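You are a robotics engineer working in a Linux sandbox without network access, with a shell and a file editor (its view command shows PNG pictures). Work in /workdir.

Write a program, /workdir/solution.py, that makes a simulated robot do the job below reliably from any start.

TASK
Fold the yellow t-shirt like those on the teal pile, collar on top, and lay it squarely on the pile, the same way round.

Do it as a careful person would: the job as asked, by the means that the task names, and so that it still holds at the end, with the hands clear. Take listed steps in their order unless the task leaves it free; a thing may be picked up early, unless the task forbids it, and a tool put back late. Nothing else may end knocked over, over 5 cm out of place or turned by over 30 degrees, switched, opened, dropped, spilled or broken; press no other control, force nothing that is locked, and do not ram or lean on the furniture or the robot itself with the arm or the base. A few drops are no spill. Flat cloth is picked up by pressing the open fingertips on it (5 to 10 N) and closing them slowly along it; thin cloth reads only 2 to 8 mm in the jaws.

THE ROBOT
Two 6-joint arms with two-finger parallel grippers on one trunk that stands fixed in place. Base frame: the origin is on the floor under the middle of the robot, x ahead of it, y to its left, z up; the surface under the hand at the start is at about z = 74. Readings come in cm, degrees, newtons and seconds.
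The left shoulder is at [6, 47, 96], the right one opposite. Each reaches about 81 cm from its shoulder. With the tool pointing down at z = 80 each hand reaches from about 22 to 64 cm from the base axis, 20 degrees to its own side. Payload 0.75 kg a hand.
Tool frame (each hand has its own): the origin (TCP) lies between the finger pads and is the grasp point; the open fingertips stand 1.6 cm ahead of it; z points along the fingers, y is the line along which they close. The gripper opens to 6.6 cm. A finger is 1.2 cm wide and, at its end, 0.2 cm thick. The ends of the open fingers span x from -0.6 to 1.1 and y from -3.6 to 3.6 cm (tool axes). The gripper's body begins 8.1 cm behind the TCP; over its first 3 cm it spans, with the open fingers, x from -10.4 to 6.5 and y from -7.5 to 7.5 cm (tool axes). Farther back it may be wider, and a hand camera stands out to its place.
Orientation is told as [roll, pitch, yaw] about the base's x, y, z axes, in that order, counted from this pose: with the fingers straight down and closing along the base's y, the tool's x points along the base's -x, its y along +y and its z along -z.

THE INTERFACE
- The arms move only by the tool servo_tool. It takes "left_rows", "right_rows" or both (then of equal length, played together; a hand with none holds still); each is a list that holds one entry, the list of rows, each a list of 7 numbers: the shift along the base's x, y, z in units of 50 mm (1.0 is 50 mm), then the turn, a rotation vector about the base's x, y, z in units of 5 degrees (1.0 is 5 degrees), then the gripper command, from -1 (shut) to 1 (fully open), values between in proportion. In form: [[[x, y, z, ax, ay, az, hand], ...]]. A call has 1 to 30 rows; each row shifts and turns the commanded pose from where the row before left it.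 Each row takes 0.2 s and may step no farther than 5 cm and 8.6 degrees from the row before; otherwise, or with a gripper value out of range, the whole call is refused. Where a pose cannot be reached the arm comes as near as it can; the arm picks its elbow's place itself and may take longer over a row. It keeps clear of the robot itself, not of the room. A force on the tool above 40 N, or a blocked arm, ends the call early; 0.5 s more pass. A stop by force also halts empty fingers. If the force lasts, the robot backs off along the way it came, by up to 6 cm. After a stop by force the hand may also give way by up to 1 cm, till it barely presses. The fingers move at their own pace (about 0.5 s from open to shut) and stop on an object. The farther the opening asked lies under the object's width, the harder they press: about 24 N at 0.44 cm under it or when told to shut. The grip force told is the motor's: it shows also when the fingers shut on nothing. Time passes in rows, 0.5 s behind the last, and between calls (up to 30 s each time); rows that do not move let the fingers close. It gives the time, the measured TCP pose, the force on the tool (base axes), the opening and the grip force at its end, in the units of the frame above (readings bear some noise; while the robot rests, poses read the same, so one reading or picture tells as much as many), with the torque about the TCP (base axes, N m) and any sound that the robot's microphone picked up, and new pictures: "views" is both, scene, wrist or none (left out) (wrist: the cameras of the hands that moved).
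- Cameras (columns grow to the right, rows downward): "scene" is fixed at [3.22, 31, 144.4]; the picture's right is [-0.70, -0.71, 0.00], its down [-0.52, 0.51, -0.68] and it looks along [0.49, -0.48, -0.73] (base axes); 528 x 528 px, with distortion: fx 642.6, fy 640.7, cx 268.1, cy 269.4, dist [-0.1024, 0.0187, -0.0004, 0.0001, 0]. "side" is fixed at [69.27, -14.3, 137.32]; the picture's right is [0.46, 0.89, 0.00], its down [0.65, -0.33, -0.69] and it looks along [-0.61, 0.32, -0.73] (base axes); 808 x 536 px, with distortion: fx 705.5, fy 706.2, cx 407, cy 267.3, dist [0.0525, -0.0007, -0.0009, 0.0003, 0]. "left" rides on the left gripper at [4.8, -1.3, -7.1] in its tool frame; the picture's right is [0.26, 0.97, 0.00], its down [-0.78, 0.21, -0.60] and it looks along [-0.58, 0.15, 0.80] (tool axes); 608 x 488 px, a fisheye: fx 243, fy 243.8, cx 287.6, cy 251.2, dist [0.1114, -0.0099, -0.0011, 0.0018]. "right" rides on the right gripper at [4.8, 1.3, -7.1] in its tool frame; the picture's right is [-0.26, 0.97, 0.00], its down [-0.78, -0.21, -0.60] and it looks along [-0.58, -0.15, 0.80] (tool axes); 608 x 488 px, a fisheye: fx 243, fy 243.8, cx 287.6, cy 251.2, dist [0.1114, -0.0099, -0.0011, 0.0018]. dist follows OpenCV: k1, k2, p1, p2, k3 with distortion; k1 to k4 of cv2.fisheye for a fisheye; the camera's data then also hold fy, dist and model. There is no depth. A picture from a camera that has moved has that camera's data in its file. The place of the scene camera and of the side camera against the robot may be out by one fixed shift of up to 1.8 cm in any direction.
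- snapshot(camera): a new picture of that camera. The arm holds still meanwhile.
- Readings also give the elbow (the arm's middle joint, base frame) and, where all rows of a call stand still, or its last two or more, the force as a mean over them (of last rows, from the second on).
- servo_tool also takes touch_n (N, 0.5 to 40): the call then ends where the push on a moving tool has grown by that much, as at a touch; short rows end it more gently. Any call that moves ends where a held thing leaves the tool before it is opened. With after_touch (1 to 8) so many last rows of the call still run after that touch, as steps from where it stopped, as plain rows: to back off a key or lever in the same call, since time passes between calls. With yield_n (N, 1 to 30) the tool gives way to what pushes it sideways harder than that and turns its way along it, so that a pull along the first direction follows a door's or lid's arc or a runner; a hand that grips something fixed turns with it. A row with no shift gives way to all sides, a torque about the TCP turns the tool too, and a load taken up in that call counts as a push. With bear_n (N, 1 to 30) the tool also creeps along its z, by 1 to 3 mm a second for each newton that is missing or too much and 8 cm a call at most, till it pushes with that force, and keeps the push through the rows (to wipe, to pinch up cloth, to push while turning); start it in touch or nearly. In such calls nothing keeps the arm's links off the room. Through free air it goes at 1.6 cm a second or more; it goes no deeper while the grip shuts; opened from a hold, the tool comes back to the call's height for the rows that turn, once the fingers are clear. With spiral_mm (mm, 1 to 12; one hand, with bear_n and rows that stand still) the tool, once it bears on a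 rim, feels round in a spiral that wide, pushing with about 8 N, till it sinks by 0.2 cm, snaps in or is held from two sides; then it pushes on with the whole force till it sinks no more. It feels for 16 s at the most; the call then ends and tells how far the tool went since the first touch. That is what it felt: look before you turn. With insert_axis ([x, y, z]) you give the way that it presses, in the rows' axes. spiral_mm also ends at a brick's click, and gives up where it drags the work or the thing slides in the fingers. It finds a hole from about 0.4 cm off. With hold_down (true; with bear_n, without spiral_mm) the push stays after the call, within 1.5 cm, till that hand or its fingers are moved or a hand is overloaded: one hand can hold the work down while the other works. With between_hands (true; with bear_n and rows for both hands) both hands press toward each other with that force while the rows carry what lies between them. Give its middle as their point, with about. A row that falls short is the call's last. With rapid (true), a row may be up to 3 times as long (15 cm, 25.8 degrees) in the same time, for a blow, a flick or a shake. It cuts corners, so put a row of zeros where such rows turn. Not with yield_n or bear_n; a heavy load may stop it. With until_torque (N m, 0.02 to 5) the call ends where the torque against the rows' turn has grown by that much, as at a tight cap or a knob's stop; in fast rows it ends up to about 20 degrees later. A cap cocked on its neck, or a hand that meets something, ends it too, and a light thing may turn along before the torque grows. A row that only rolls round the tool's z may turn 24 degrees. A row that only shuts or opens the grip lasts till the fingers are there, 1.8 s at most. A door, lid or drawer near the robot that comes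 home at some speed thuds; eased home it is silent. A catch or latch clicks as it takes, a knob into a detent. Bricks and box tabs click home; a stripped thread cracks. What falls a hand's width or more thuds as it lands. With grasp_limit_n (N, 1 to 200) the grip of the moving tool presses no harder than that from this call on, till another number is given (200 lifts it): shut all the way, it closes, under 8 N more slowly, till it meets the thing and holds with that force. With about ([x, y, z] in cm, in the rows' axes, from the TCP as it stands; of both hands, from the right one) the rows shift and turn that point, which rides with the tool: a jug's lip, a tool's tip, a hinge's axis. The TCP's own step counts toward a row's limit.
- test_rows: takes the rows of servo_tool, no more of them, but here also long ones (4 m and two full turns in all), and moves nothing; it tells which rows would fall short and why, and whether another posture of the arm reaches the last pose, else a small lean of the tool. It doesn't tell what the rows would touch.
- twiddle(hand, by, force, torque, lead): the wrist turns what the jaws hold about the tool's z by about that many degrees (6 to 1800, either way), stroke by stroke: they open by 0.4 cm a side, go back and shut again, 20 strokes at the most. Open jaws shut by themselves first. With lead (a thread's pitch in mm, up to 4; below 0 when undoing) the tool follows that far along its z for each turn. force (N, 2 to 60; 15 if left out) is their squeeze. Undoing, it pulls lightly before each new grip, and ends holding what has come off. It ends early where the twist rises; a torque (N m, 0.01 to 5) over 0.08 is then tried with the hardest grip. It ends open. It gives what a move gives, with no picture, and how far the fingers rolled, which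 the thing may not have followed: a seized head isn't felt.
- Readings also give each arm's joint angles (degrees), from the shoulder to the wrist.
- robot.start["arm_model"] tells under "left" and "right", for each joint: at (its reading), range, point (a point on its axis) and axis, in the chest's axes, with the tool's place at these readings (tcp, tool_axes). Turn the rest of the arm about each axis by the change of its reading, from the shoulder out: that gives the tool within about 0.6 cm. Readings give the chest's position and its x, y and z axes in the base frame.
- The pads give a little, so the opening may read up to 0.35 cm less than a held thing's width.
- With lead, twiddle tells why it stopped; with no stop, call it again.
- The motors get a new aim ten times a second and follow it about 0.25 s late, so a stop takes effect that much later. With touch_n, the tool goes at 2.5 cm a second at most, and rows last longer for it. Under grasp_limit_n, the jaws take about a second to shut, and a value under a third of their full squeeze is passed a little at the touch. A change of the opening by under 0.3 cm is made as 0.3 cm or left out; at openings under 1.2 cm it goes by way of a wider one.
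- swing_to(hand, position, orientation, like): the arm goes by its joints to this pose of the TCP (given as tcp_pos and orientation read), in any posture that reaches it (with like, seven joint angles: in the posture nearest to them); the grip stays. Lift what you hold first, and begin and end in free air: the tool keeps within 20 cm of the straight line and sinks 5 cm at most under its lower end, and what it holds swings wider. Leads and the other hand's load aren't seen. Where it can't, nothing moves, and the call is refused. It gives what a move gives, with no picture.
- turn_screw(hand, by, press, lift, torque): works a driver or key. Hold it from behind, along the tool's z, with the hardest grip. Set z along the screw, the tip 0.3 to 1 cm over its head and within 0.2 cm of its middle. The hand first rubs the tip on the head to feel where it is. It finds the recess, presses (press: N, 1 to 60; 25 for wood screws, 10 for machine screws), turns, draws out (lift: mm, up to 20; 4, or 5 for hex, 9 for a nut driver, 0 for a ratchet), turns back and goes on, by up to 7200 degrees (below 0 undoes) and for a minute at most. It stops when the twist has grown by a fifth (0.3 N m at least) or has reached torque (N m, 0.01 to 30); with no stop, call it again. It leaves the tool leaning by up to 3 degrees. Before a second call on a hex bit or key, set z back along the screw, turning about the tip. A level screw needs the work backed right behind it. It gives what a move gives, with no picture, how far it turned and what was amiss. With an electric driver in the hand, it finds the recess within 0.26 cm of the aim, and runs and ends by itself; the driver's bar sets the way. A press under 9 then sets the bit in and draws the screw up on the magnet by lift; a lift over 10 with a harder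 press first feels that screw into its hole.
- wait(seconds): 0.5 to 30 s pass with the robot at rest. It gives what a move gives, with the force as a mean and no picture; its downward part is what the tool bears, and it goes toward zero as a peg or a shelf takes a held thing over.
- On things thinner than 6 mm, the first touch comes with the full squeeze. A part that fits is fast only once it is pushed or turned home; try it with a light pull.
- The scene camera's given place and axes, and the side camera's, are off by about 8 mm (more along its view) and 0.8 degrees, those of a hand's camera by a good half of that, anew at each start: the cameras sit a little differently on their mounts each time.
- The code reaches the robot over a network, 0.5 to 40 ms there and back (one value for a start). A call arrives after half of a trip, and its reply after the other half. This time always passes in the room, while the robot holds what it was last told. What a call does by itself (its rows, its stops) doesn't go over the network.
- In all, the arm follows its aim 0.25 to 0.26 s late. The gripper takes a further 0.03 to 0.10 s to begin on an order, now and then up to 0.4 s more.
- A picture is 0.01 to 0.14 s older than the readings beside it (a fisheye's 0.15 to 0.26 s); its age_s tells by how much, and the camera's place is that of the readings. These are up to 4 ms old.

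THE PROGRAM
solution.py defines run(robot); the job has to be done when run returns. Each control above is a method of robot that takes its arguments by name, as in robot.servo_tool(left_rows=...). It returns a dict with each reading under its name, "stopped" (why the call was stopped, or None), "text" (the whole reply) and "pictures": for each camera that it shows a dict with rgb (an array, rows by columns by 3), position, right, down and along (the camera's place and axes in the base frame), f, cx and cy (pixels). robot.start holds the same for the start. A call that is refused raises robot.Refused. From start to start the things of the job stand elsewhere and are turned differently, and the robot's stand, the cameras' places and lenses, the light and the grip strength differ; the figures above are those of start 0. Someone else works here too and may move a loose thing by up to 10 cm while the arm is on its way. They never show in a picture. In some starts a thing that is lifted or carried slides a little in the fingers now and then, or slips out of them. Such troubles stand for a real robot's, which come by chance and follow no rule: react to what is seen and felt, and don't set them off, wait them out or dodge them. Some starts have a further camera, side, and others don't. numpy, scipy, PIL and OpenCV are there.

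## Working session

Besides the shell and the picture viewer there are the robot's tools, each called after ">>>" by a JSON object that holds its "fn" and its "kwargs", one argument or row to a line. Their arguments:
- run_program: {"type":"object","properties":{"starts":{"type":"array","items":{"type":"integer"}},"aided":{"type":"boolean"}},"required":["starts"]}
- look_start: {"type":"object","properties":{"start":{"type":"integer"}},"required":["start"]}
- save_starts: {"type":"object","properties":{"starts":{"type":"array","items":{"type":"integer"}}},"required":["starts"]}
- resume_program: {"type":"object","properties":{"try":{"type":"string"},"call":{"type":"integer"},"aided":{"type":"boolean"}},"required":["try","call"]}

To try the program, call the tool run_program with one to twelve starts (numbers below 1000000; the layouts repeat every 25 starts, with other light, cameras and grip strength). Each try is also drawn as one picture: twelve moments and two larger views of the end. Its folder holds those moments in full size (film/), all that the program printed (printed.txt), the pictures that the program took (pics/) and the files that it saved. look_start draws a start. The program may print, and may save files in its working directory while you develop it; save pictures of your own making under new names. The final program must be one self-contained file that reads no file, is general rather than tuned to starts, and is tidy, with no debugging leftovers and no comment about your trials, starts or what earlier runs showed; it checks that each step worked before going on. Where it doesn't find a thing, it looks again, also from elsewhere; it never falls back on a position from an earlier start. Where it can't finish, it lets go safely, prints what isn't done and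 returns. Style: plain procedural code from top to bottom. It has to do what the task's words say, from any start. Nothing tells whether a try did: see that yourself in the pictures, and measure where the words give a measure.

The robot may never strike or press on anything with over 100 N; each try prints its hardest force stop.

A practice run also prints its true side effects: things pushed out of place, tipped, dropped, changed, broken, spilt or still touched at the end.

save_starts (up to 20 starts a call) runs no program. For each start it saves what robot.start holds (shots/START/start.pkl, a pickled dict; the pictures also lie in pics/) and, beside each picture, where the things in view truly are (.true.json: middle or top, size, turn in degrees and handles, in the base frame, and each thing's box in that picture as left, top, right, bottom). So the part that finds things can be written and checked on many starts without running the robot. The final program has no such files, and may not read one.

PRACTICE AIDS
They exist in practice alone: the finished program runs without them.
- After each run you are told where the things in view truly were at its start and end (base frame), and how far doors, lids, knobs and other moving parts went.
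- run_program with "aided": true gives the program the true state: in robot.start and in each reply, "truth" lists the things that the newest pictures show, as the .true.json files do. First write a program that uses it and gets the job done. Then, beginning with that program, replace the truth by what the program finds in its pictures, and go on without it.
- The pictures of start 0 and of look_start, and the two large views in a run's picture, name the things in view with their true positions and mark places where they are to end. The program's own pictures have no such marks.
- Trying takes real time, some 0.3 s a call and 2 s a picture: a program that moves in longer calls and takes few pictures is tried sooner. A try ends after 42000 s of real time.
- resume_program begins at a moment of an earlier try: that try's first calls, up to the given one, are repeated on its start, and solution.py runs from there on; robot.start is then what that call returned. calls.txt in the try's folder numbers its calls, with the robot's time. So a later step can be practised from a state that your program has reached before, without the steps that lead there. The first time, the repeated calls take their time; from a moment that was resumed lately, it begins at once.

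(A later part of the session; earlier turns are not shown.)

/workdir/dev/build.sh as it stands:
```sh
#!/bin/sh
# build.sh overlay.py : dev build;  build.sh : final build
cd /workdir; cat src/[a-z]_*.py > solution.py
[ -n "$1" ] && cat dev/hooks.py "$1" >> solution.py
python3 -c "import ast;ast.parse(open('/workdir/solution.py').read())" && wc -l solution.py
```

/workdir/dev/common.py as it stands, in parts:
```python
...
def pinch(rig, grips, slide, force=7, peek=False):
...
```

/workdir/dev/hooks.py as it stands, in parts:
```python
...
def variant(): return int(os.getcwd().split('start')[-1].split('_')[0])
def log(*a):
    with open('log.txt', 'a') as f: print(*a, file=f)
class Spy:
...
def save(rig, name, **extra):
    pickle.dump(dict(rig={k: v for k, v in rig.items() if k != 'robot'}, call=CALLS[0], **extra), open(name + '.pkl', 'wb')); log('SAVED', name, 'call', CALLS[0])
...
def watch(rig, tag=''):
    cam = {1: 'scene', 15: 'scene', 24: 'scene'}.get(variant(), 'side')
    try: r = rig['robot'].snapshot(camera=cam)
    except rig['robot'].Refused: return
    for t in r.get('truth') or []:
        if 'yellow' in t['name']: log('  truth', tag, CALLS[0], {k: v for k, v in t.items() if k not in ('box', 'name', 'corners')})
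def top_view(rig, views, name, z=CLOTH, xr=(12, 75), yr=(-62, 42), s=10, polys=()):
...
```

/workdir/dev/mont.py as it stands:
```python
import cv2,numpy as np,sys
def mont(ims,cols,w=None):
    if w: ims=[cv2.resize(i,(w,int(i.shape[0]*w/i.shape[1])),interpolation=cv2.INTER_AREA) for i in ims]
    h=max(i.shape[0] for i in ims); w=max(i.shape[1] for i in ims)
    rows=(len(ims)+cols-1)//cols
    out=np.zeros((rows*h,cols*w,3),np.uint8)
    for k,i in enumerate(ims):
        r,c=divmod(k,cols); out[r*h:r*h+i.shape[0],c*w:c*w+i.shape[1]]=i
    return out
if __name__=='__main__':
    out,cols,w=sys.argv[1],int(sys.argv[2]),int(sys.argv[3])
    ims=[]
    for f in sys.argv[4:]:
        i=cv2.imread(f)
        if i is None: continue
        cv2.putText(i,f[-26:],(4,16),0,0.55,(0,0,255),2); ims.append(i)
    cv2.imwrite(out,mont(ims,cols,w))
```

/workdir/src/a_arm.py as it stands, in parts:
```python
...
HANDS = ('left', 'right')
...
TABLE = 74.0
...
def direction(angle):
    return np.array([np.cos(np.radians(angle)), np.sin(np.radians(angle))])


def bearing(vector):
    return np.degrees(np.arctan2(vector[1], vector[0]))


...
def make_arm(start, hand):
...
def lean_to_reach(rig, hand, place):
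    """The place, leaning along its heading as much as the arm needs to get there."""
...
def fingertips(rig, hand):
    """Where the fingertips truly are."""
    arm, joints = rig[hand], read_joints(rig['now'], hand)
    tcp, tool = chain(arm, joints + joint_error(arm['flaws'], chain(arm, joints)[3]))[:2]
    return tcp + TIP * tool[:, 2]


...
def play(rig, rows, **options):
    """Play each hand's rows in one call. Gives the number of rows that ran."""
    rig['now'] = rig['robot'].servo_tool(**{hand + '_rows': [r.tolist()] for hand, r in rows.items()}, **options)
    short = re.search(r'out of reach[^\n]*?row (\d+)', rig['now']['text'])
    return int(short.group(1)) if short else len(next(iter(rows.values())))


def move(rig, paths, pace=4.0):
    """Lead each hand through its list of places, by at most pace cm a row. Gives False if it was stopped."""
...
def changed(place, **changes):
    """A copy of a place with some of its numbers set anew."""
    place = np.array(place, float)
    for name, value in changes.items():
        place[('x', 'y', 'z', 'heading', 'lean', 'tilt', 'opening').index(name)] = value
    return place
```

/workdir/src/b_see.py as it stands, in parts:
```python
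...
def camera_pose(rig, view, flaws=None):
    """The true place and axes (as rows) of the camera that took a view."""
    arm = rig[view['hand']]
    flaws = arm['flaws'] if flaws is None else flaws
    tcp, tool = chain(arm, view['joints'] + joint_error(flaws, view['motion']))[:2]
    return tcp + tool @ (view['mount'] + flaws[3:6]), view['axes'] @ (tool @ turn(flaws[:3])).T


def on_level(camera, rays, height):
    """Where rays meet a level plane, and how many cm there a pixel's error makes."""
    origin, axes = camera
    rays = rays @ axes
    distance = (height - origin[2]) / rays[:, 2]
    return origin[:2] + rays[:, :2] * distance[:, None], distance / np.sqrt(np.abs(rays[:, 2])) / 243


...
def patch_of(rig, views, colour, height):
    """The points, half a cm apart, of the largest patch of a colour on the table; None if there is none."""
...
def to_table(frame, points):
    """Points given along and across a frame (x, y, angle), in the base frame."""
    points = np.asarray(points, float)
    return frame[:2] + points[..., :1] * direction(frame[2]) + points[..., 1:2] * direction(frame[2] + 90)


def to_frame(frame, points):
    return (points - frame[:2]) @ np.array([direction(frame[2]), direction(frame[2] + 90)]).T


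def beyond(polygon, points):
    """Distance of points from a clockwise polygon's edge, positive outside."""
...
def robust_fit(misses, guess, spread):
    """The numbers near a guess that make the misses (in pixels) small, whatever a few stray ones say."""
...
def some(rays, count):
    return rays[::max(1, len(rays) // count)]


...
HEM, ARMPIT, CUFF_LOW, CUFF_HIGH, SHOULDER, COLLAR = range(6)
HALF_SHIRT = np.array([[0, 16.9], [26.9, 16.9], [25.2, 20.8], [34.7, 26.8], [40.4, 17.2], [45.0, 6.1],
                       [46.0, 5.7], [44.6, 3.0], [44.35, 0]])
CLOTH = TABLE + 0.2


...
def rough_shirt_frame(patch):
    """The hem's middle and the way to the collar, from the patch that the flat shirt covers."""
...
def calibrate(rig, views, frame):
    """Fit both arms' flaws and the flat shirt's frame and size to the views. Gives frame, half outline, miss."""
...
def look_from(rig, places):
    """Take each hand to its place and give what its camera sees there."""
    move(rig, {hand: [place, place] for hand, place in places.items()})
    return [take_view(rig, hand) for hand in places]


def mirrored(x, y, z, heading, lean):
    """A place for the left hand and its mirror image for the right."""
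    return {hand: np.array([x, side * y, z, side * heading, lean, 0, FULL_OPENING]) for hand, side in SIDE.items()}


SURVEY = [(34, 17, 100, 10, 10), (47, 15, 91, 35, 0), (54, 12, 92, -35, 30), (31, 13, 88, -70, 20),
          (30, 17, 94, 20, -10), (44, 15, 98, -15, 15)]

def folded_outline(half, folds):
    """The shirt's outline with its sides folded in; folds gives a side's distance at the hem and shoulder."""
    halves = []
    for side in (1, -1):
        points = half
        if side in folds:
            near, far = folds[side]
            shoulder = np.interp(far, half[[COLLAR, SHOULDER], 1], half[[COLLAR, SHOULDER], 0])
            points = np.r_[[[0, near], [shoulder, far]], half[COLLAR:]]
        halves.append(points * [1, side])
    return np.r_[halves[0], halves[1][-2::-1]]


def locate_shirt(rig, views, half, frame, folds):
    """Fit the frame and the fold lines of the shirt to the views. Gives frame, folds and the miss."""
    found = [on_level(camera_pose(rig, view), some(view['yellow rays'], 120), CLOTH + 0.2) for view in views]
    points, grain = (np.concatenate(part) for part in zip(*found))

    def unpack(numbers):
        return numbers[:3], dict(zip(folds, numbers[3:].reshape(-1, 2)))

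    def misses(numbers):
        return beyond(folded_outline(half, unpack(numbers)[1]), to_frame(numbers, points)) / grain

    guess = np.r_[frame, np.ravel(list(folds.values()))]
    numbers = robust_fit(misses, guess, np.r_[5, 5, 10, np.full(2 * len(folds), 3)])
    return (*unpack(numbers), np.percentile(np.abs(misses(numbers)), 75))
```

View /tmp/m.png

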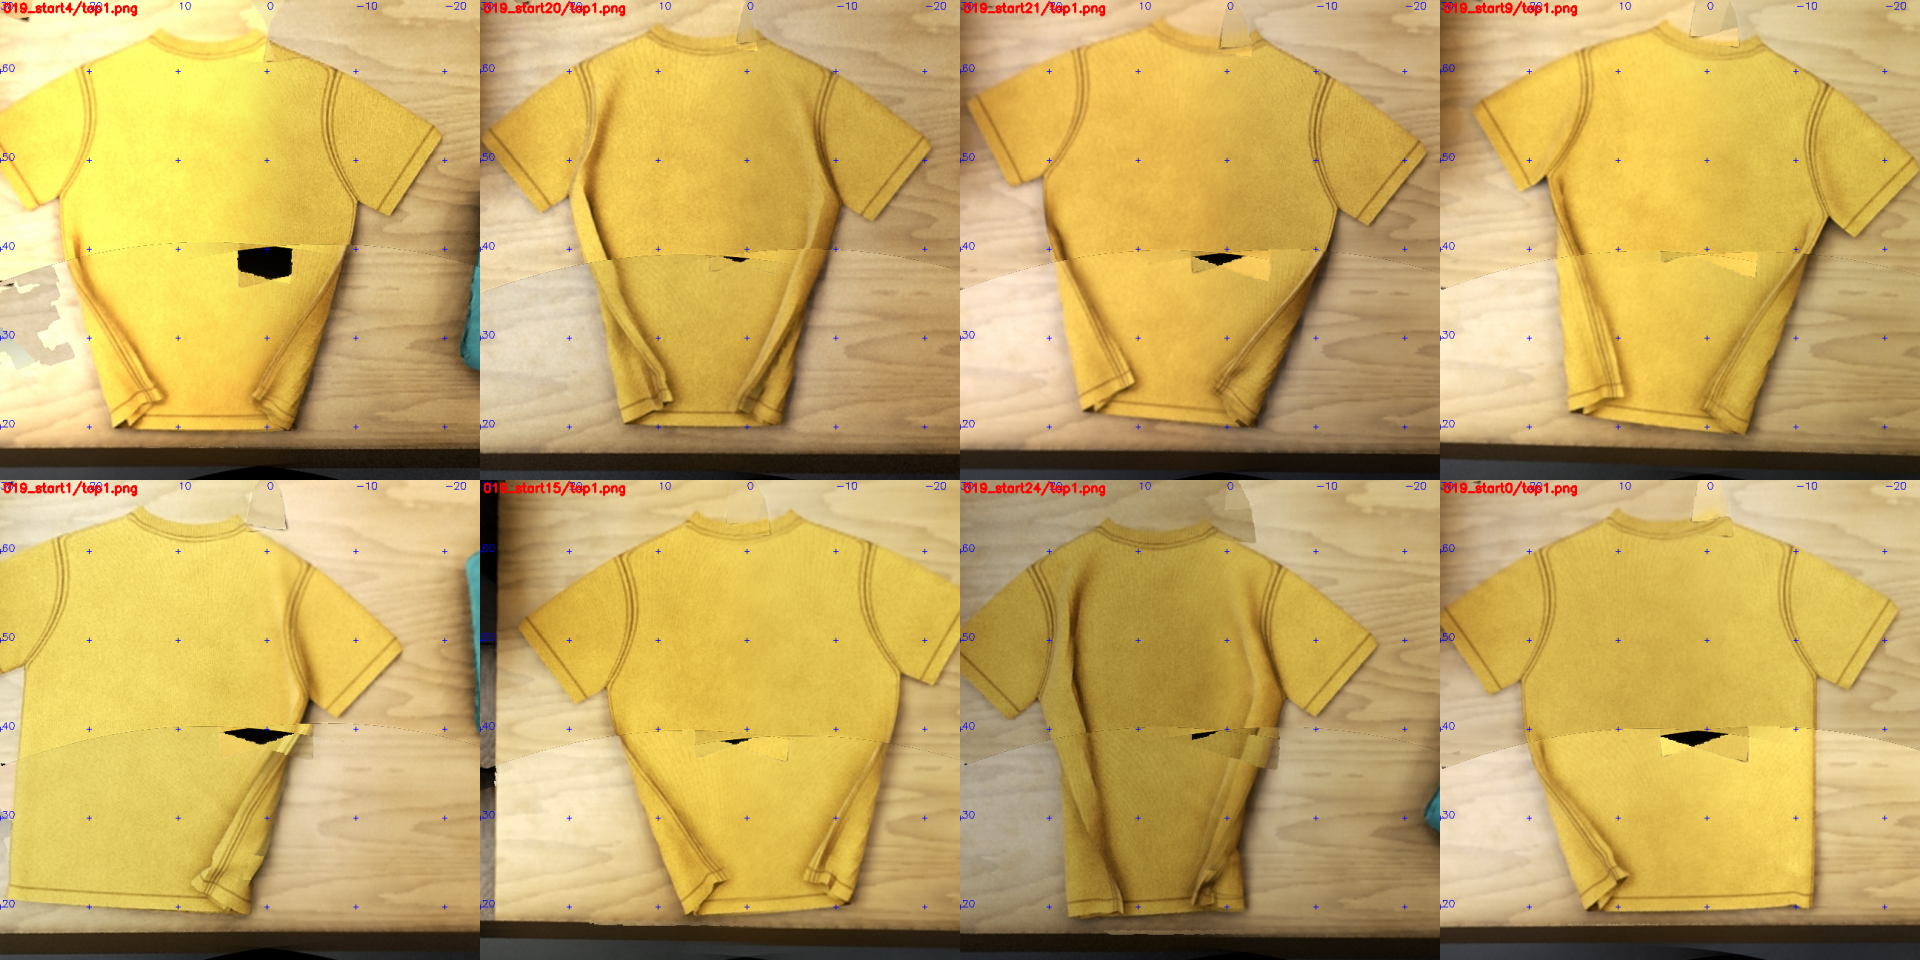

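View /tmp/m2.png

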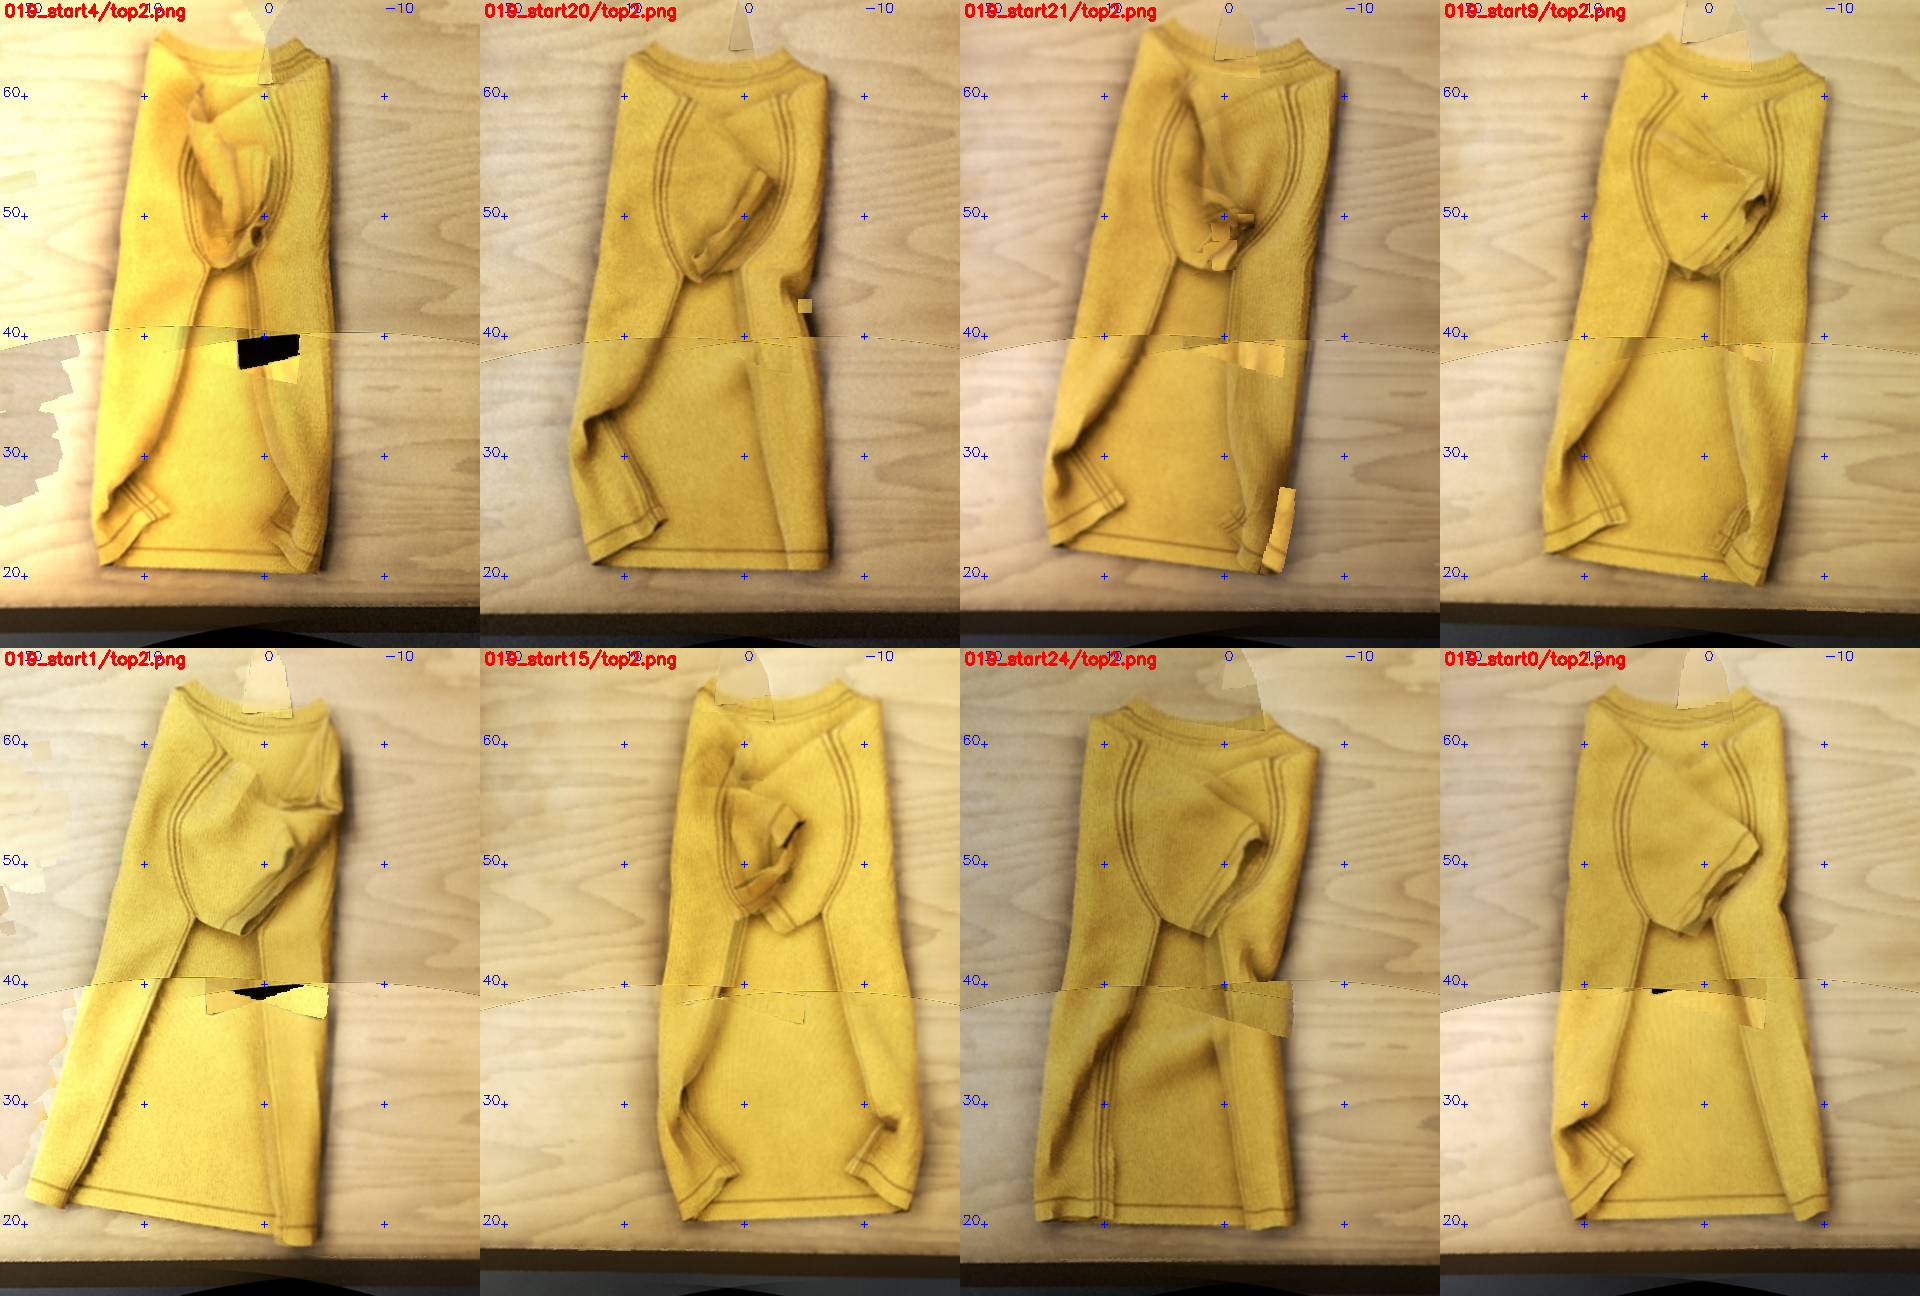

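```bash
cd /workdir
cd runs; ls 009_start21; for s in 4 20 21 9 1 15 24 0; do echo == $s; grep -E "aim|truth" 019_start$s/log.txt | cut -c1-150 | head -7; done | head -40; python3 ../dev/mont.py /tmp/m.png 3 600 009_start21/top2.png $(ls 019_start24/pics/*scene.png | tail -2) $(ls 019_start1/pics/*scene.png | tail -1) $(ls 019_start15/pics/*scene.png | tail -1) $(ls 019_start20/pics/*side.png | tail -1)
```

```text
calib.pkl
calls.txt
film
film.png
fold1.pkl
fold2.pkl
log.txt
pics
printed.txt
solution.py
top1.png
top2.png
== 4
aim [19.34  6.69 -0.46] {} 1.315189816918389
aim [19.27  6.42 -0.41] {} 3.4226815198511096
  truth hems 49 {'centre': [42.1, 5.9, 74.3], 'top_z': 77.0, 'own_corners': [[22.2, 0.6, 75.4], [22.1, 12.1, 75.0], [53.4, 30.9, 74.1], [53.0, -19.4, 
aim [19.05  6.83 -0.57] {} 2.484868481868005
aim [19.5   3.99 -2.72] {-1: array([10.37,  7.67])} 1.858013426993044
  truth end 81 {'centre': [42.6, 2.8, 74.8], 'top_z': 79.0, 'own_corners': [[23.5, -0.9, 75.5], [24.2, 8.3, 74.9], [54.4, -0.5, 75.3], [52.7, 9.1, 75.
== 20
aim [20.15  4.79 -0.82] {} 2.1052055722116516
aim [20.19  4.35  0.05] {} 7.913666279741168
  truth hems 49 {'centre': [43.0, 4.7, 74.5], 'top_z': 76.8, 'own_corners': [[21.8, 0.1, 75.4], [22.8, 9.5, 75.7], [53.1, 28.9, 74.2], [52.5, -20.1, 7
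aim [20.16  8.48 -5.5 ] {} 10.617030970520933
aim [20.16  8.44 -5.34] {} 13.983683762890678
aim [19.02  3.03 -1.62] {-1: array([10.46,  6.92])} 1.6645630453699543
aim [18.84  3.2  -1.74] {-1: array([10.74,  6.66])} 2.312132023244933
== 21
aim [21.    7.34 -7.14] {} 1.1929066804888744
aim [20.29  6.17 -5.49] {} 2.2846546297982053
  truth hems 49 {'centre': [43.4, 4.1, 74.4], 'top_z': 77.0, 'own_corners': [[23.6, 0.8, 75.2], [24.0, 11.2, 75.5], [56.7, 28.1, 74.1], [52.1, -22.0, 
aim [19.81  6.63 -5.33] {} 3.462523637263003
aim [20.21  5.   -7.9 ] {-1: array([9.4 , 9.06])} 1.3196535290682596
  truth end 81 {'centre': [43.6, 1.9, 74.8], 'top_z': 78.7, 'own_corners': [[23.8, -0.6, 74.9], [25.3, 9.0, 75.3], [48.6, 0.1, 77.6], [54.3, 3.6, 75.8
== 9
aim [20.39  5.22 -7.36] {} 0.9261706176248274
aim [20.16  4.95 -7.08] {} 9.313468287118996
  truth hems 49 {'centre': [42.5, 3.7, 74.4], 'top_z': 76.8, 'own_corners': [[21.6, 0.3, 75.1], [22.7, 11.1, 75.5], [55.2, 27.2, 74.1], [50.1, -22.1, 
aim [ 20.59   8.1  -10.99] {} 8.458452343105105
aim [19.36  4.17 -9.06] {-1: array([10.22,  8.3 ])} 2.009924305567972
  truth end 81 {'centre': [42.5, 2.1, 74.7], 'top_z': 77.7, 'own_corners': [[21.7, -1.0, 74.9], [23.9, 8.3, 75.3], [51.9, -4.3, 76.6], [53.3, 7.2, 74.
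== 1
aim [19.49 12.05 -3.63] {} 2.206134743332091
aim [19.58 11.71 -3.25] {} 12.393759034457158
  truth hems 49 {'centre': [42.3, 10.8, 74.3], 'top_z': 76.9, 'own_corners': [[21.4, 6.5, 75.0], [20.9, 28.7, 74.4], [55.8, 34.5, 74.2], [49.8, -14.8,
aim [19.03 15.54 -7.98] {} 10.018416784734825
aim [19.01 15.28 -7.78] {} 11.321762899949377
aim [19.53  7.03 -8.62] {-1: array([11.78,  6.7 ])} 1.029003031822107
  truth end 84 {'centre': [42.4, 3.4, 74.8], 'top_z': 78.1, 'own_corners': [[18.8, -1.5, 75.1], [21.4, 16.0, 75.3], [51.6, -3.4, 77.7], [54.6, 4.0, 74
== 15
aim [19.33 -1.63  2.63] {} 1.1329620080104479
aim [19.16 -3.04  4.46] {} 2.7384907581723104
```

View /tmp/m.png

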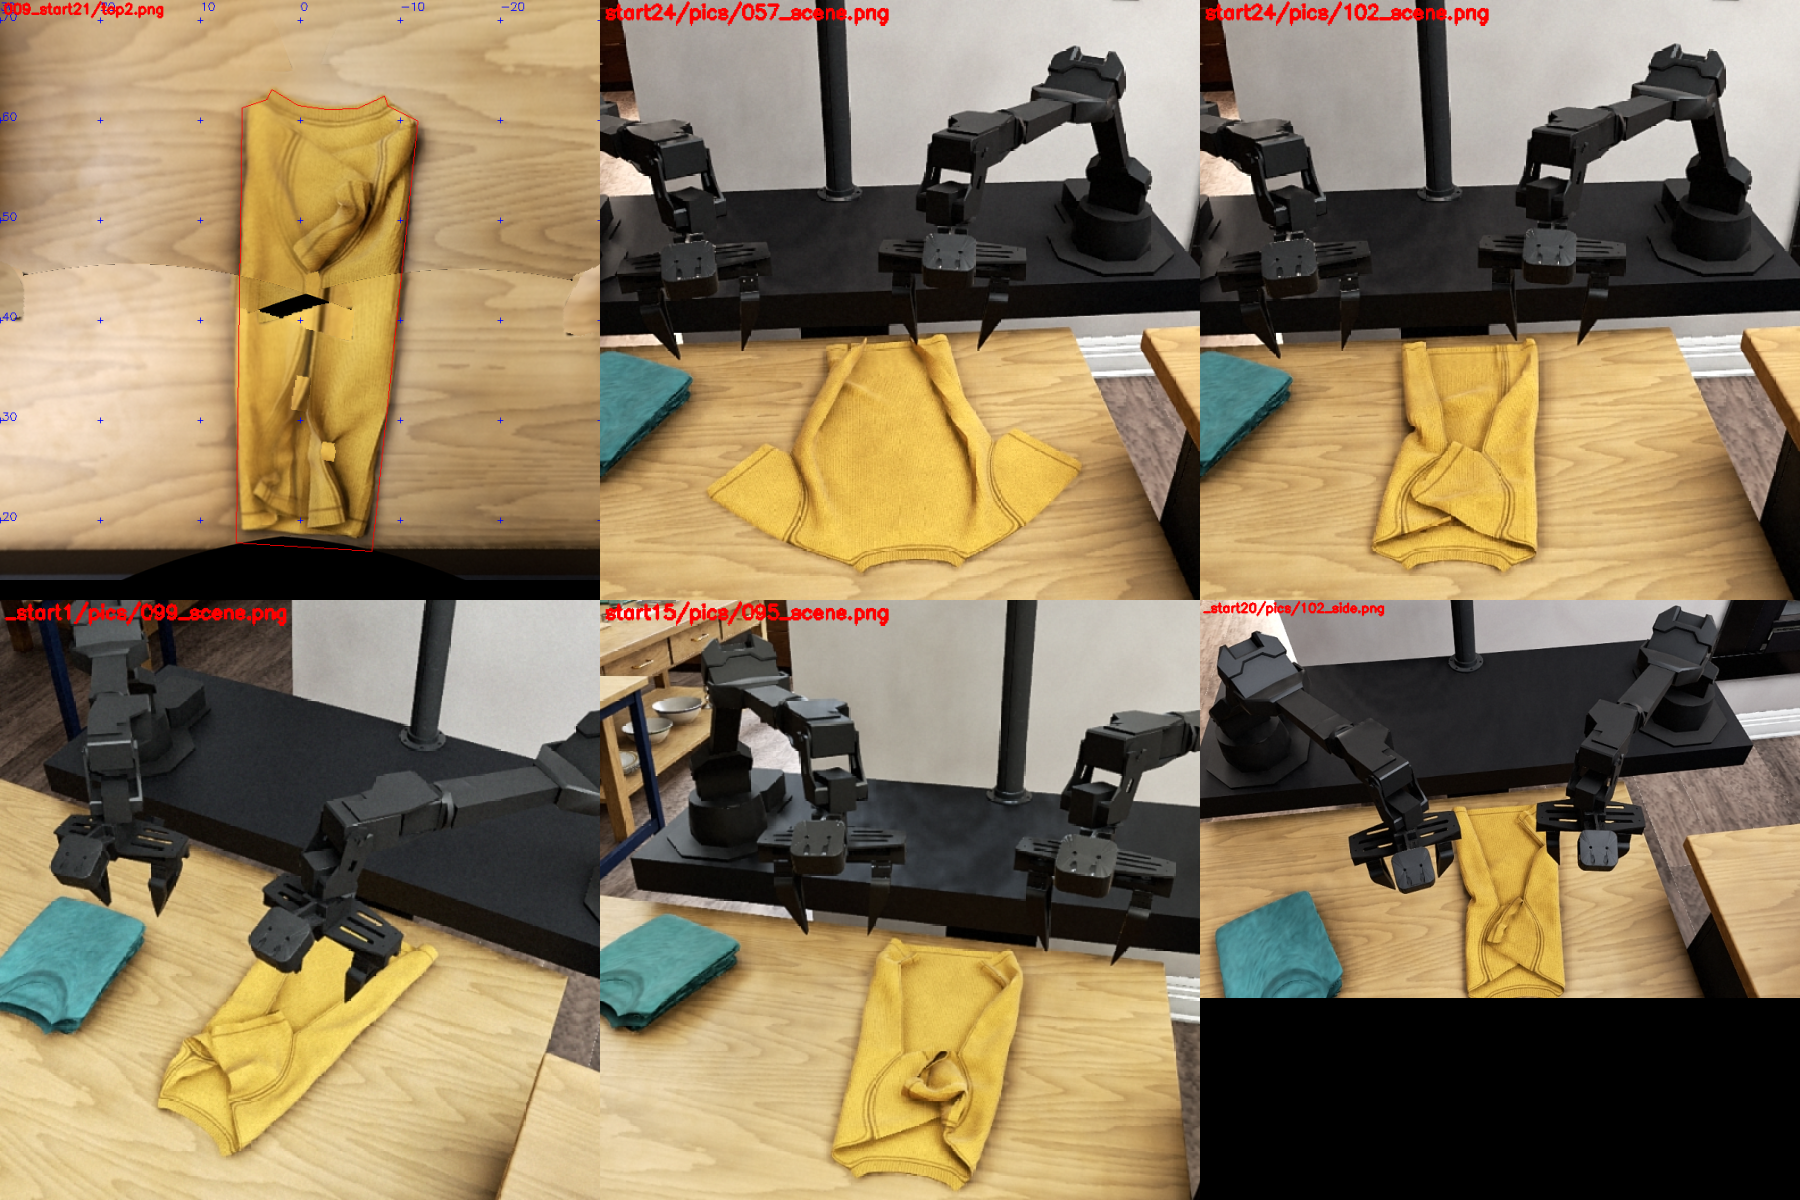

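```bash
cd /workdir
python3 - <<'E'
s=open('src/b_see.py').read()
a=s.index('def folded_outline')
s=s[:a]+'''def folded_outline(half, folds):
    """The shirt's outline with its sides folded in; folds gives a side's distance at hem, waist and shoulder."""
    halves = []
    for side in (1, -1):
        points = half
        if side in folds:
            near, middle, far = folds[side]
            shoulder = np.interp(far, half[[COLLAR, SHOULDER], 1], half[[COLLAR, SHOULDER], 0])
            points = np.r_[[[0, near], [WAIST, middle], [shoulder, far]], half[COLLAR:]]
        halves.append(points * [1, side])
    return np.r_[halves[0], halves[1][-2::-1]]


def locate_shirt(rig, views, half, frame, folds):
    """Fit the frame and the fold lines of the shirt to the views. Gives frame, folds and the miss."""
    found = [on_level(camera_pose(rig, view), some(view['yellow rays'], 120), CLOTH + 0.1 * len(folds))
             for view in views]
    points, grain = (np.concatenate(part) for part in zip(*found))

    def unpack(numbers):
        return numbers[:3], dict(zip(folds, numbers[3:].reshape(-1, 3)))

    def misses(numbers):
        return beyond(folded_outline(half, unpack(numbers)[1]), to_frame(numbers, points)) / (grain + 0.1)

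    guess = np.r_[frame, np.ravel(list(folds.values()))]
    numbers = robust_fit(misses, guess, np.r_[5, 5, 10, np.full(3 * len(folds), 0.5)])
    return (*unpack(numbers), np.percentile(np.abs(misses(numbers)), 75))
'''
s=s.replace("CLOTH = TABLE + 0.2\n","WAIST = 22.0\nCLOTH = TABLE + 0.2\n")
open('src/b_see.py','w').write(s)
E
cat >> dev/common.py <<'E'
HAND = {1: 'left', -1: 'right'}
def clear(rig, z=88):
    low = {h: [changed(rig[h]['place'], z=z)] for h in HANDS if rig[h]['place'][2] < z - 3}
    if low: move(rig, low)
def survey(rig):
    clear(rig)
    return look_from(rig, {'left': np.array([29, 15, 97, 0, -3, 0, 6.6]), 'right': np.array([51, -11, 97, 10, 8, 0, 6.6])}) + look_from(rig, {'left': np.array([51, 11, 97, -10, 8, 0, 6.6]), 'right': np.array([29, -15, 97, 0, -3, 0, 6.6])})
def relocate(rig, shirt, views, name=None):
    shirt['frame'], shirt['folds'], miss = locate_shirt(rig, views, shirt['half'], shirt['frame'], shirt['folds'])
    log('FIT', name, shirt['frame'], shirt['folds'], round(miss, 1))
    if name: top_view(rig, views, name, xr=(14, 68), yr=(-20, 20) if len(shirt['folds']) == 2 else (-20, 34), s=12, polys=[to_table(shirt['frame'], folded_outline(shirt['half'], shirt['folds']))])
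def begin(robot):
    rig = {'robot': Spy(robot), 'now': robot.start, **{h: make_arm(robot.start, h) for h in HANDS}}
    views = []
    for spot in SURVEY:
        views += look_from(rig, mirrored(*spot))
    frame = rough_shirt_frame(patch_of(rig, views, 'yellow', CLOTH))
    frame, half, miss = calibrate(rig, views, frame)
    log('calib', frame, half[6] / HALF_SHIRT[6], miss)
    shirt = {'frame': frame, 'half': half, 'folds': {}}
    save(rig, 'calib', shirt=shirt, views=views)
    return rig, shirt
def slide_shirt(rig, shirt, goal):
    frame = shirt['frame']; s = 1 if to_table(goal, [20, 0])[1] > to_table(frame, [20, 0])[1] else -1
    v = 5.5 if s in shirt['folds'] else 10
    spots = {HAND[-s]: (np.array([9, s * v]), s * 85), HAND[s]: (np.array([39, s * v]), -s * 25)}
    starts = {}
    for h, (spot, heading) in spots.items():
        a, b = to_table(frame, spot), to_table(goal, spot)
        lean = max(lean_to_reach(rig, h, [*p, CLOTH, heading, 0, 0, 0])[4] for p in (a, b))
        starts[h] = np.array([*a, CLOTH, heading, lean, 0, 0])
    clear(rig)
    move(rig, {h: [changed(p, z=88), changed(p, z=77)] for h, p in starts.items()})
    move(rig, {h: [changed(p, z=CLOTH + 0.3)] for h, p in starts.items()}, pace=1.2)
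    press = dict(bear_n=4, insert_axis=[0, 0, -1])
    play(rig, {h: np.array([[0] * 6 + [-1]] * 3) for h in starts}, **press)
    way = {h: to_table(goal, spots[h][0]) - fingertips(rig, h)[:2] for h in starts}
    n = int(max(np.linalg.norm(w) for w in way.values()) / 1.2) + 2
    play(rig, {h: np.array([[*(w * (1 + 0.6 / np.linalg.norm(w))) / n / 5, 0, 0, 0, 0, -1]] * n) for h, w in way.items()}, **press)
    for h in starts: log('slid', h, fingertips(rig, h)[:2] - to_table(goal, spots[h][0])); rig[h]['place'][:3] = fingertips(rig, h)
    move(rig, {h: [changed(rig[h]['place'], z=86)] for h in starts})
    shirt['frame'] = np.array(goal, float)
E
cat dev/common.py > dev/e10.py; cat >> dev/e10.py <<'E'

# hem: heading, depth, end heading, push, fold ; cuff: share toward tip, depth, push, fold
VARIANTS = {4: (45, 2.2, 10, 2.0, 11.0, 0.5, 2.2, 2.5, 11.5), 20: (45, 2.6, 10, 2.0, 11.0, 0.7, 2.6, 2.0, 11.5),
            21: (45, 2.2, 45, 2.0, 11.0, 0.7, 2.2, 2.5, 11.5), 9: (60, 1.9, 20, 2.0, 11.0, 0.5, 2.6, 2.0, 11.5),
            1: (45, 1.8, 0, 1.0, 10.5, 0.6, 2.0, 1.0, 11.0), 24: (45, 2.6, 0, 3.0, 11.5, 0.6, 2.4, 3.5, 12.0),
            0: (60, 2.3, 20, 1.0, 10.5, 0.6, 2.4, 1.0, 11.0), 8: (45, 2.2, 0, 0.0, 10.0, 0.6, 2.4, 0.0, 10.5)}

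def fold_side(rig, shirt, s):
    hh, hd, he, hpush, hfold, share, d, push, fold = VARIANTS[variant()]
    same, other = HAND[s], HAND[-s]; half = shirt['half']; m = np.array([1, s])
    a = bearing(half[CUFF_HIGH] - half[CUFF_LOW]); inward = direction(a - 90); op = d + 1
    across = direction(-90 - hh); hop = (hd + 0.7) / np.cos(np.radians(hh)) if hh < 55 else 4.2
    held = {same: share * half[CUFF_HIGH] + (1 - share) * half[CUFF_LOW] + d * inward, other: np.array([1.0, half[HEM][1] - hd])}
    slide = {same: inward * op / 2, other: across * hop / 2}
    def grips_at(frame):
        held[other][0] = 1.0
        while to_table(frame, (held[other] - slide[other]) * m)[0] < 22.7 + (hh - 45) * 0.1: held[other][0] += 0.1
        return {h: lean_to_reach(rig, h, [*to_table(frame, (held[h] - slide[h]) * m), CLOTH, *pose]) for h, pose in
                ((same, (frame[2] + s * a, 20 * (s > 0), 0, op)), (other, (-s * hh, -25, 0, hop)))}
    clear(rig)
    views = look_from(rig, {h: changed(p, z=90) for h, p in grips_at(shirt['frame']).items()})
    relocate(rig, shirt, views); frame = shirt['frame']; grips = grips_at(frame)
    ok = pinch(rig, grips, {h: to_table(frame, slide[h] * m) - frame[:2] for h in grips}, peek=True); log('HELD', s, ok, [rig['now'][h + '_opening'] for h in (other, same)], held[other])
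    folds = {same: fold, other: hfold}
    def at(h, phi):
        u, v = held[h]; r = v - folds[h]; f = np.radians(phi); k = np.clip((phi - 30) / 120, 0, 1)
        z = CLOTH + 0.85 * (v - 9.5) * np.sin(f) + (1.5 + 0.6 * (h == same and len(shirt['folds']))) * phi / 180 + 0.5 * (1 - phi / 180)
        end = (frame[2] - s * a, 15) if h == same else (-s * he, -20 if he < 40 else -25)
        return np.array([*to_table(frame, [u, s * (folds[h] + r * np.cos(f))]), z, *(grips[h][3:5] * (1 - k) + k * np.array(end)), 0, 0])
    move(rig, {h: [at(h, p) for p in (30, 50, 70, 90, 110, 130, 150)] for h in grips}, pace=2.5)
    move(rig, {h: [at(h, p) for p in (165, 180)] for h in grips}, pace=1.5)
    for h in (other, same): rig['robot'].snapshot(camera=h)
    fw = {h: np.r_[-s * direction(frame[2] + 90) * p, np.zeros(5)] for h, p in ((same, push), (other, hpush))}
    move(rig, {h: [changed(rig[h]['place'] + fw[h] * k, opening=o) for k, o in ((0.3, 1.3), (0.7, 2.6), (1, 2.6))] + [changed(rig[h]['place'] + fw[h], opening=2.6, z=86)] for h in grips}, pace=3)
    shirt['folds'][s] = np.full(3, 9.3)

def run(robot):
    rig, shirt = begin(robot)
    fold_side(rig, shirt, -1)
    relocate(rig, shirt, survey(rig), 'top1'); watch(rig, 'one'); save(rig, 'one', shirt=shirt)
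    slide_shirt(rig, shirt, np.array([20.5, -3.8, 0]))
    fold_side(rig, shirt, 1)
    views = survey(rig); relocate(rig, shirt, views, 'top2'); watch(rig, 'end'); save(rig, 'strip', shirt=shirt, views=views)
E
dev/build.sh dev/e10.py
```

```text
610 solution.py
```

>>> {"fn": "run_program", "kwargs": {
  "starts": [4,20,21,9,1,24,0,8]
}}

```text
start 4: the program ran to its end; ended at 81 s after 91 calls; force stops 0; side effects: none; picture: runs/020_start4/film.png
truly, at the start (base frame, cm): yellow t-shirt middle [42.1, 5.8, 74.2], its own corners (two of the hem, then the upper outer ends) [[18.8, -10.7, 74.2], [19.1, 22.6, 74.2], [53.8, 30.9, 74.3], [53.4, -19.5, 74.3]], the middle of its top edge [62.4, 5.6, 74.2], 100% lying open; folded teal t-shirt middle [35.4, -31.5, 77.1], turned -99.0 degrees; folded teal t-shirt middle [36.3, -33.0, 75.0], turned -101.0 degrees
truly, at the end (base frame, cm): yellow t-shirt middle [43.5, -2.1, 74.5], its own corners (two of the hem, then the upper outer ends) [[22.6, -13.2, 76.5], [19.8, 9.0, 74.2], [54.3, 20.5, 74.2], [54.9, 0.9, 75.1]], the middle of its top edge [62.6, -4.9, 74.2], 75% lying open; folded teal t-shirt middle [35.4, -31.5, 77.1], turned -99.0 degrees; folded teal t-shirt middle [36.3, -33.0, 75.0], turned -101.0 degrees

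start 20: the program ran to its end; ended at 72 s after 78 calls; force stops 0; side effects: none; picture: runs/020_start20/film.png
truly, at the start (base frame, cm): yellow t-shirt middle [43.5, 4.5, 74.2], its own corners (two of the hem, then the upper outer ends) [[20.2, -11.9, 74.2], [20.5, 21.4, 74.2], [55.3, 29.6, 74.3], [54.7, -20.9, 74.3]], the middle of its top edge [63.8, 4.3, 74.2], 100% lying open
truly, at the end (base frame, cm): yellow t-shirt middle [43.0, 0.1, 74.4], its own corners (two of the hem, then the upper outer ends) [[20.9, -8.3, 75.9], [19.5, 12.6, 74.2], [54.0, 22.6, 74.2], [52.5, 2.7, 76.3]], the middle of its top edge [63.0, -2.6, 74.2], 79% lying open; folded teal t-shirt middle [50.8, -39.5, 77.1], turned -69.0 degrees; folded teal t-shirt middle [52.1, -39.7, 75.0], turned -71.0 degrees

start 21: the program ran to its end; ended at 70 s after 77 calls; force stops 0; side effects: none; picture: runs/020_start21/film.png
truly, at the start (base frame, cm): yellow t-shirt middle [43.9, 4.4, 74.2], its own corners (two of the hem, then the upper outer ends) [[19.0, -9.5, 74.2], [22.8, 23.6, 74.2], [58.2, 28.2, 74.3], [52.4, -22.0, 74.3]], the middle of its top edge [64.1, 2.1, 74.2], 100% lying open; folded teal t-shirt middle [35.8, -42.1, 77.1], turned -80.0 degrees; folded teal t-shirt middle [37.2, -42.0, 75.0], turned -82.0 degrees
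truly, at the end (base frame, cm): yellow t-shirt middle [43.4, -0.3, 74.5], its own corners (two of the hem, then the upper outer ends) [[21.7, -7.3, 75.7], [20.2, 11.9, 74.2], [54.8, 22.3, 74.2], [54.4, -0.5, 76.0]], the middle of its top edge [62.9, -3.1, 74.2], 76% lying open; folded teal t-shirt middle [35.8, -42.1, 77.1], turned -80.0 degrees; folded teal t-shirt middle [37.2, -42.0, 75.0], turned -82.0 degrees

start 9: the program ran to its end; ended at 78 s after 83 calls; force stops 0; side effects: none; picture: runs/020_start9/film.png
truly, at the start (base frame, cm): yellow t-shirt middle [43.0, 3.5, 74.2], its own corners (two of the hem, then the upper outer ends) [[18.3, -10.8, 74.2], [21.6, 22.4, 74.2], [56.9, 27.5, 74.3], [52.0, -22.7, 74.3]], the middle of its top edge [63.2, 1.6, 74.2], 100% lying open; folded teal t-shirt middle [46.7, -40.4, 77.1], turned -61.0 degrees; folded teal t-shirt middle [47.9, -40.9, 75.0], turned -63.0 degrees
truly, at the end (base frame, cm): yellow t-shirt middle [42.7, 0.3, 74.4], its own corners (two of the hem, then the upper outer ends) [[22.4, -11.1, 75.4], [19.5, 13.6, 74.2], [54.4, 22.8, 74.2], [53.3, 2.1, 75.3]], the middle of its top edge [62.3, -2.8, 74.2], 80% lying open; folded teal t-shirt middle [46.7, -40.4, 77.1], turned -61.0 degrees; folded teal t-shirt middle [47.9, -40.9, 75.0], turned -63.0 degrees

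start 1: the program ran to its end; ended at 77 s after 80 calls; force stops 0; side effects: none; picture: runs/020_start1/film.png
truly, at the start (base frame, cm): yellow t-shirt middle [42.6, 10.3, 74.2], its own corners (two of the hem, then the upper outer ends) [[18.4, -4.8, 74.2], [20.6, 28.4, 74.2], [55.7, 34.7, 74.3], [52.4, -15.7, 74.3]], the middle of its top edge [62.8, 8.9, 74.2], 100% lying open; folded teal t-shirt middle [49.2, -30.9, 77.1], turned -86.0 degrees; folded teal t-shirt middle [50.6, -31.5, 75.0], turned -89.0 degrees
truly, at the end (base frame, cm): yellow t-shirt middle [43.6, -0.6, 74.5], its own corners (two of the hem, then the upper outer ends) [[22.1, -7.6, 75.6], [20.2, 11.9, 74.2], [54.9, 21.5, 74.2], [56.0, -0.2, 76.7]], the middle of its top edge [63.3, -3.9, 74.2], 77% lying open; folded teal t-shirt middle [49.2, -30.9, 77.1], turned -86.0 degrees; folded teal t-shirt middle [50.6, -31.5, 75.0], turned -89.0 degrees

start 24: the program ran to its end; ended at 88 s after 98 calls; force stops 0; side effects: none; picture: runs/020_start24/film.png
truly, at the start (base frame, cm): yellow t-shirt middle [42.9, 7.4, 74.2], its own corners (two of the hem, then the upper outer ends) [[20.0, -9.6, 74.2], [19.5, 23.7, 74.2], [54.0, 32.8, 74.3], [54.8, -17.6, 74.3]], the middle of its top edge [63.2, 7.7, 74.2], 100% lying open; folded teal t-shirt middle [35.1, -33.6, 77.1], turned -118.0 degrees; folded teal t-shirt middle [35.5, -34.3, 75.0], turned -120.0 degrees
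truly, at the end (base frame, cm): yellow t-shirt middle [43.6, -1.0, 74.5], its own corners (two of the hem, then the upper outer ends) [[21.2, -10.8, 75.9], [20.2, 11.3, 74.2], [54.9, 21.4, 74.2], [53.3, 2.6, 75.2]], the middle of its top edge [63.4, -3.9, 74.2], 78% lying open; folded teal t-shirt middle [35.1, -33.6, 77.1], turned -118.0 degrees; folded teal t-shirt middle [35.5, -34.3, 75.0], turned -120.0 degrees

start 0: the program ran to its end; ended at 76 s after 81 calls; force stops 0; side effects: none; picture: runs/020_start0/film.png
truly, at the start (base frame, cm): yellow t-shirt middle [42.2, 4.2, 74.2], its own corners (two of the hem, then the upper outer ends) [[19.1, -12.6, 74.2], [19.0, 20.7, 74.2], [53.6, 29.5, 74.3], [53.8, -21.0, 74.3]], the middle of its top edge [62.5, 4.3, 74.2], 100% lying open; folded teal t-shirt middle [37.1, -42.4, 77.1], turned -88.0 degrees; folded teal t-shirt middle [38.2, -43.1, 75.0], turned -90.0 degrees
truly, at the end (base frame, cm): yellow t-shirt middle [42.0, -0.2, 74.5], its own corners (two of the hem, then the upper outer ends) [[20.2, -9.8, 76.6], [18.9, 12.2, 74.2], [53.9, 21.3, 74.2], [54.4, 0.6, 75.8]], the middle of its top edge [61.2, -4.4, 74.2], 74% lying open; folded teal t-shirt middle [37.1, -42.4, 77.1], turned -88.0 degrees; folded teal t-shirt middle [38.2, -43.1, 75.0], turned -90.0 degrees

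start 8: the program ran to its end; ended at 78 s after 80 calls; force stops 0; side effects: none; picture: runs/020_start8/film.png
truly, at the start (base frame, cm): yellow t-shirt middle [42.7, 8.5, 74.2], its own corners (two of the hem, then the upper outer ends) [[21.0, -10.1, 74.2], [18.2, 23.1, 74.2], [52.0, 34.6, 74.3], [56.2, -15.7, 74.3]], the middle of its top edge [62.9, 10.1, 74.2], 100% lying open; folded teal t-shirt middle [43.1, -33.2, 77.1], turned -97.0 degrees; folded teal t-shirt middle [43.9, -34.7, 75.0], turned -100.0 degrees; stand mixer middle [75.0, 63.0, 105.2], turned 90.0 degrees
truly, at the end (base frame, cm): yellow t-shirt middle [42.2, 7.9, 74.8], its own corners (two of the hem, then the upper outer ends) [[19.8, 3.5, 76.0], [21.2, 20.6, 75.8], [51.5, 1.0, 76.9], [50.7, 14.7, 75.8]], the middle of its top edge [62.2, 8.7, 74.2], 54% lying open; folded teal t-shirt middle [43.1, -33.2, 77.1], turned -97.0 degrees; folded teal t-shirt middle [43.9, -34.7, 75.0], turned -100.0 degrees
```

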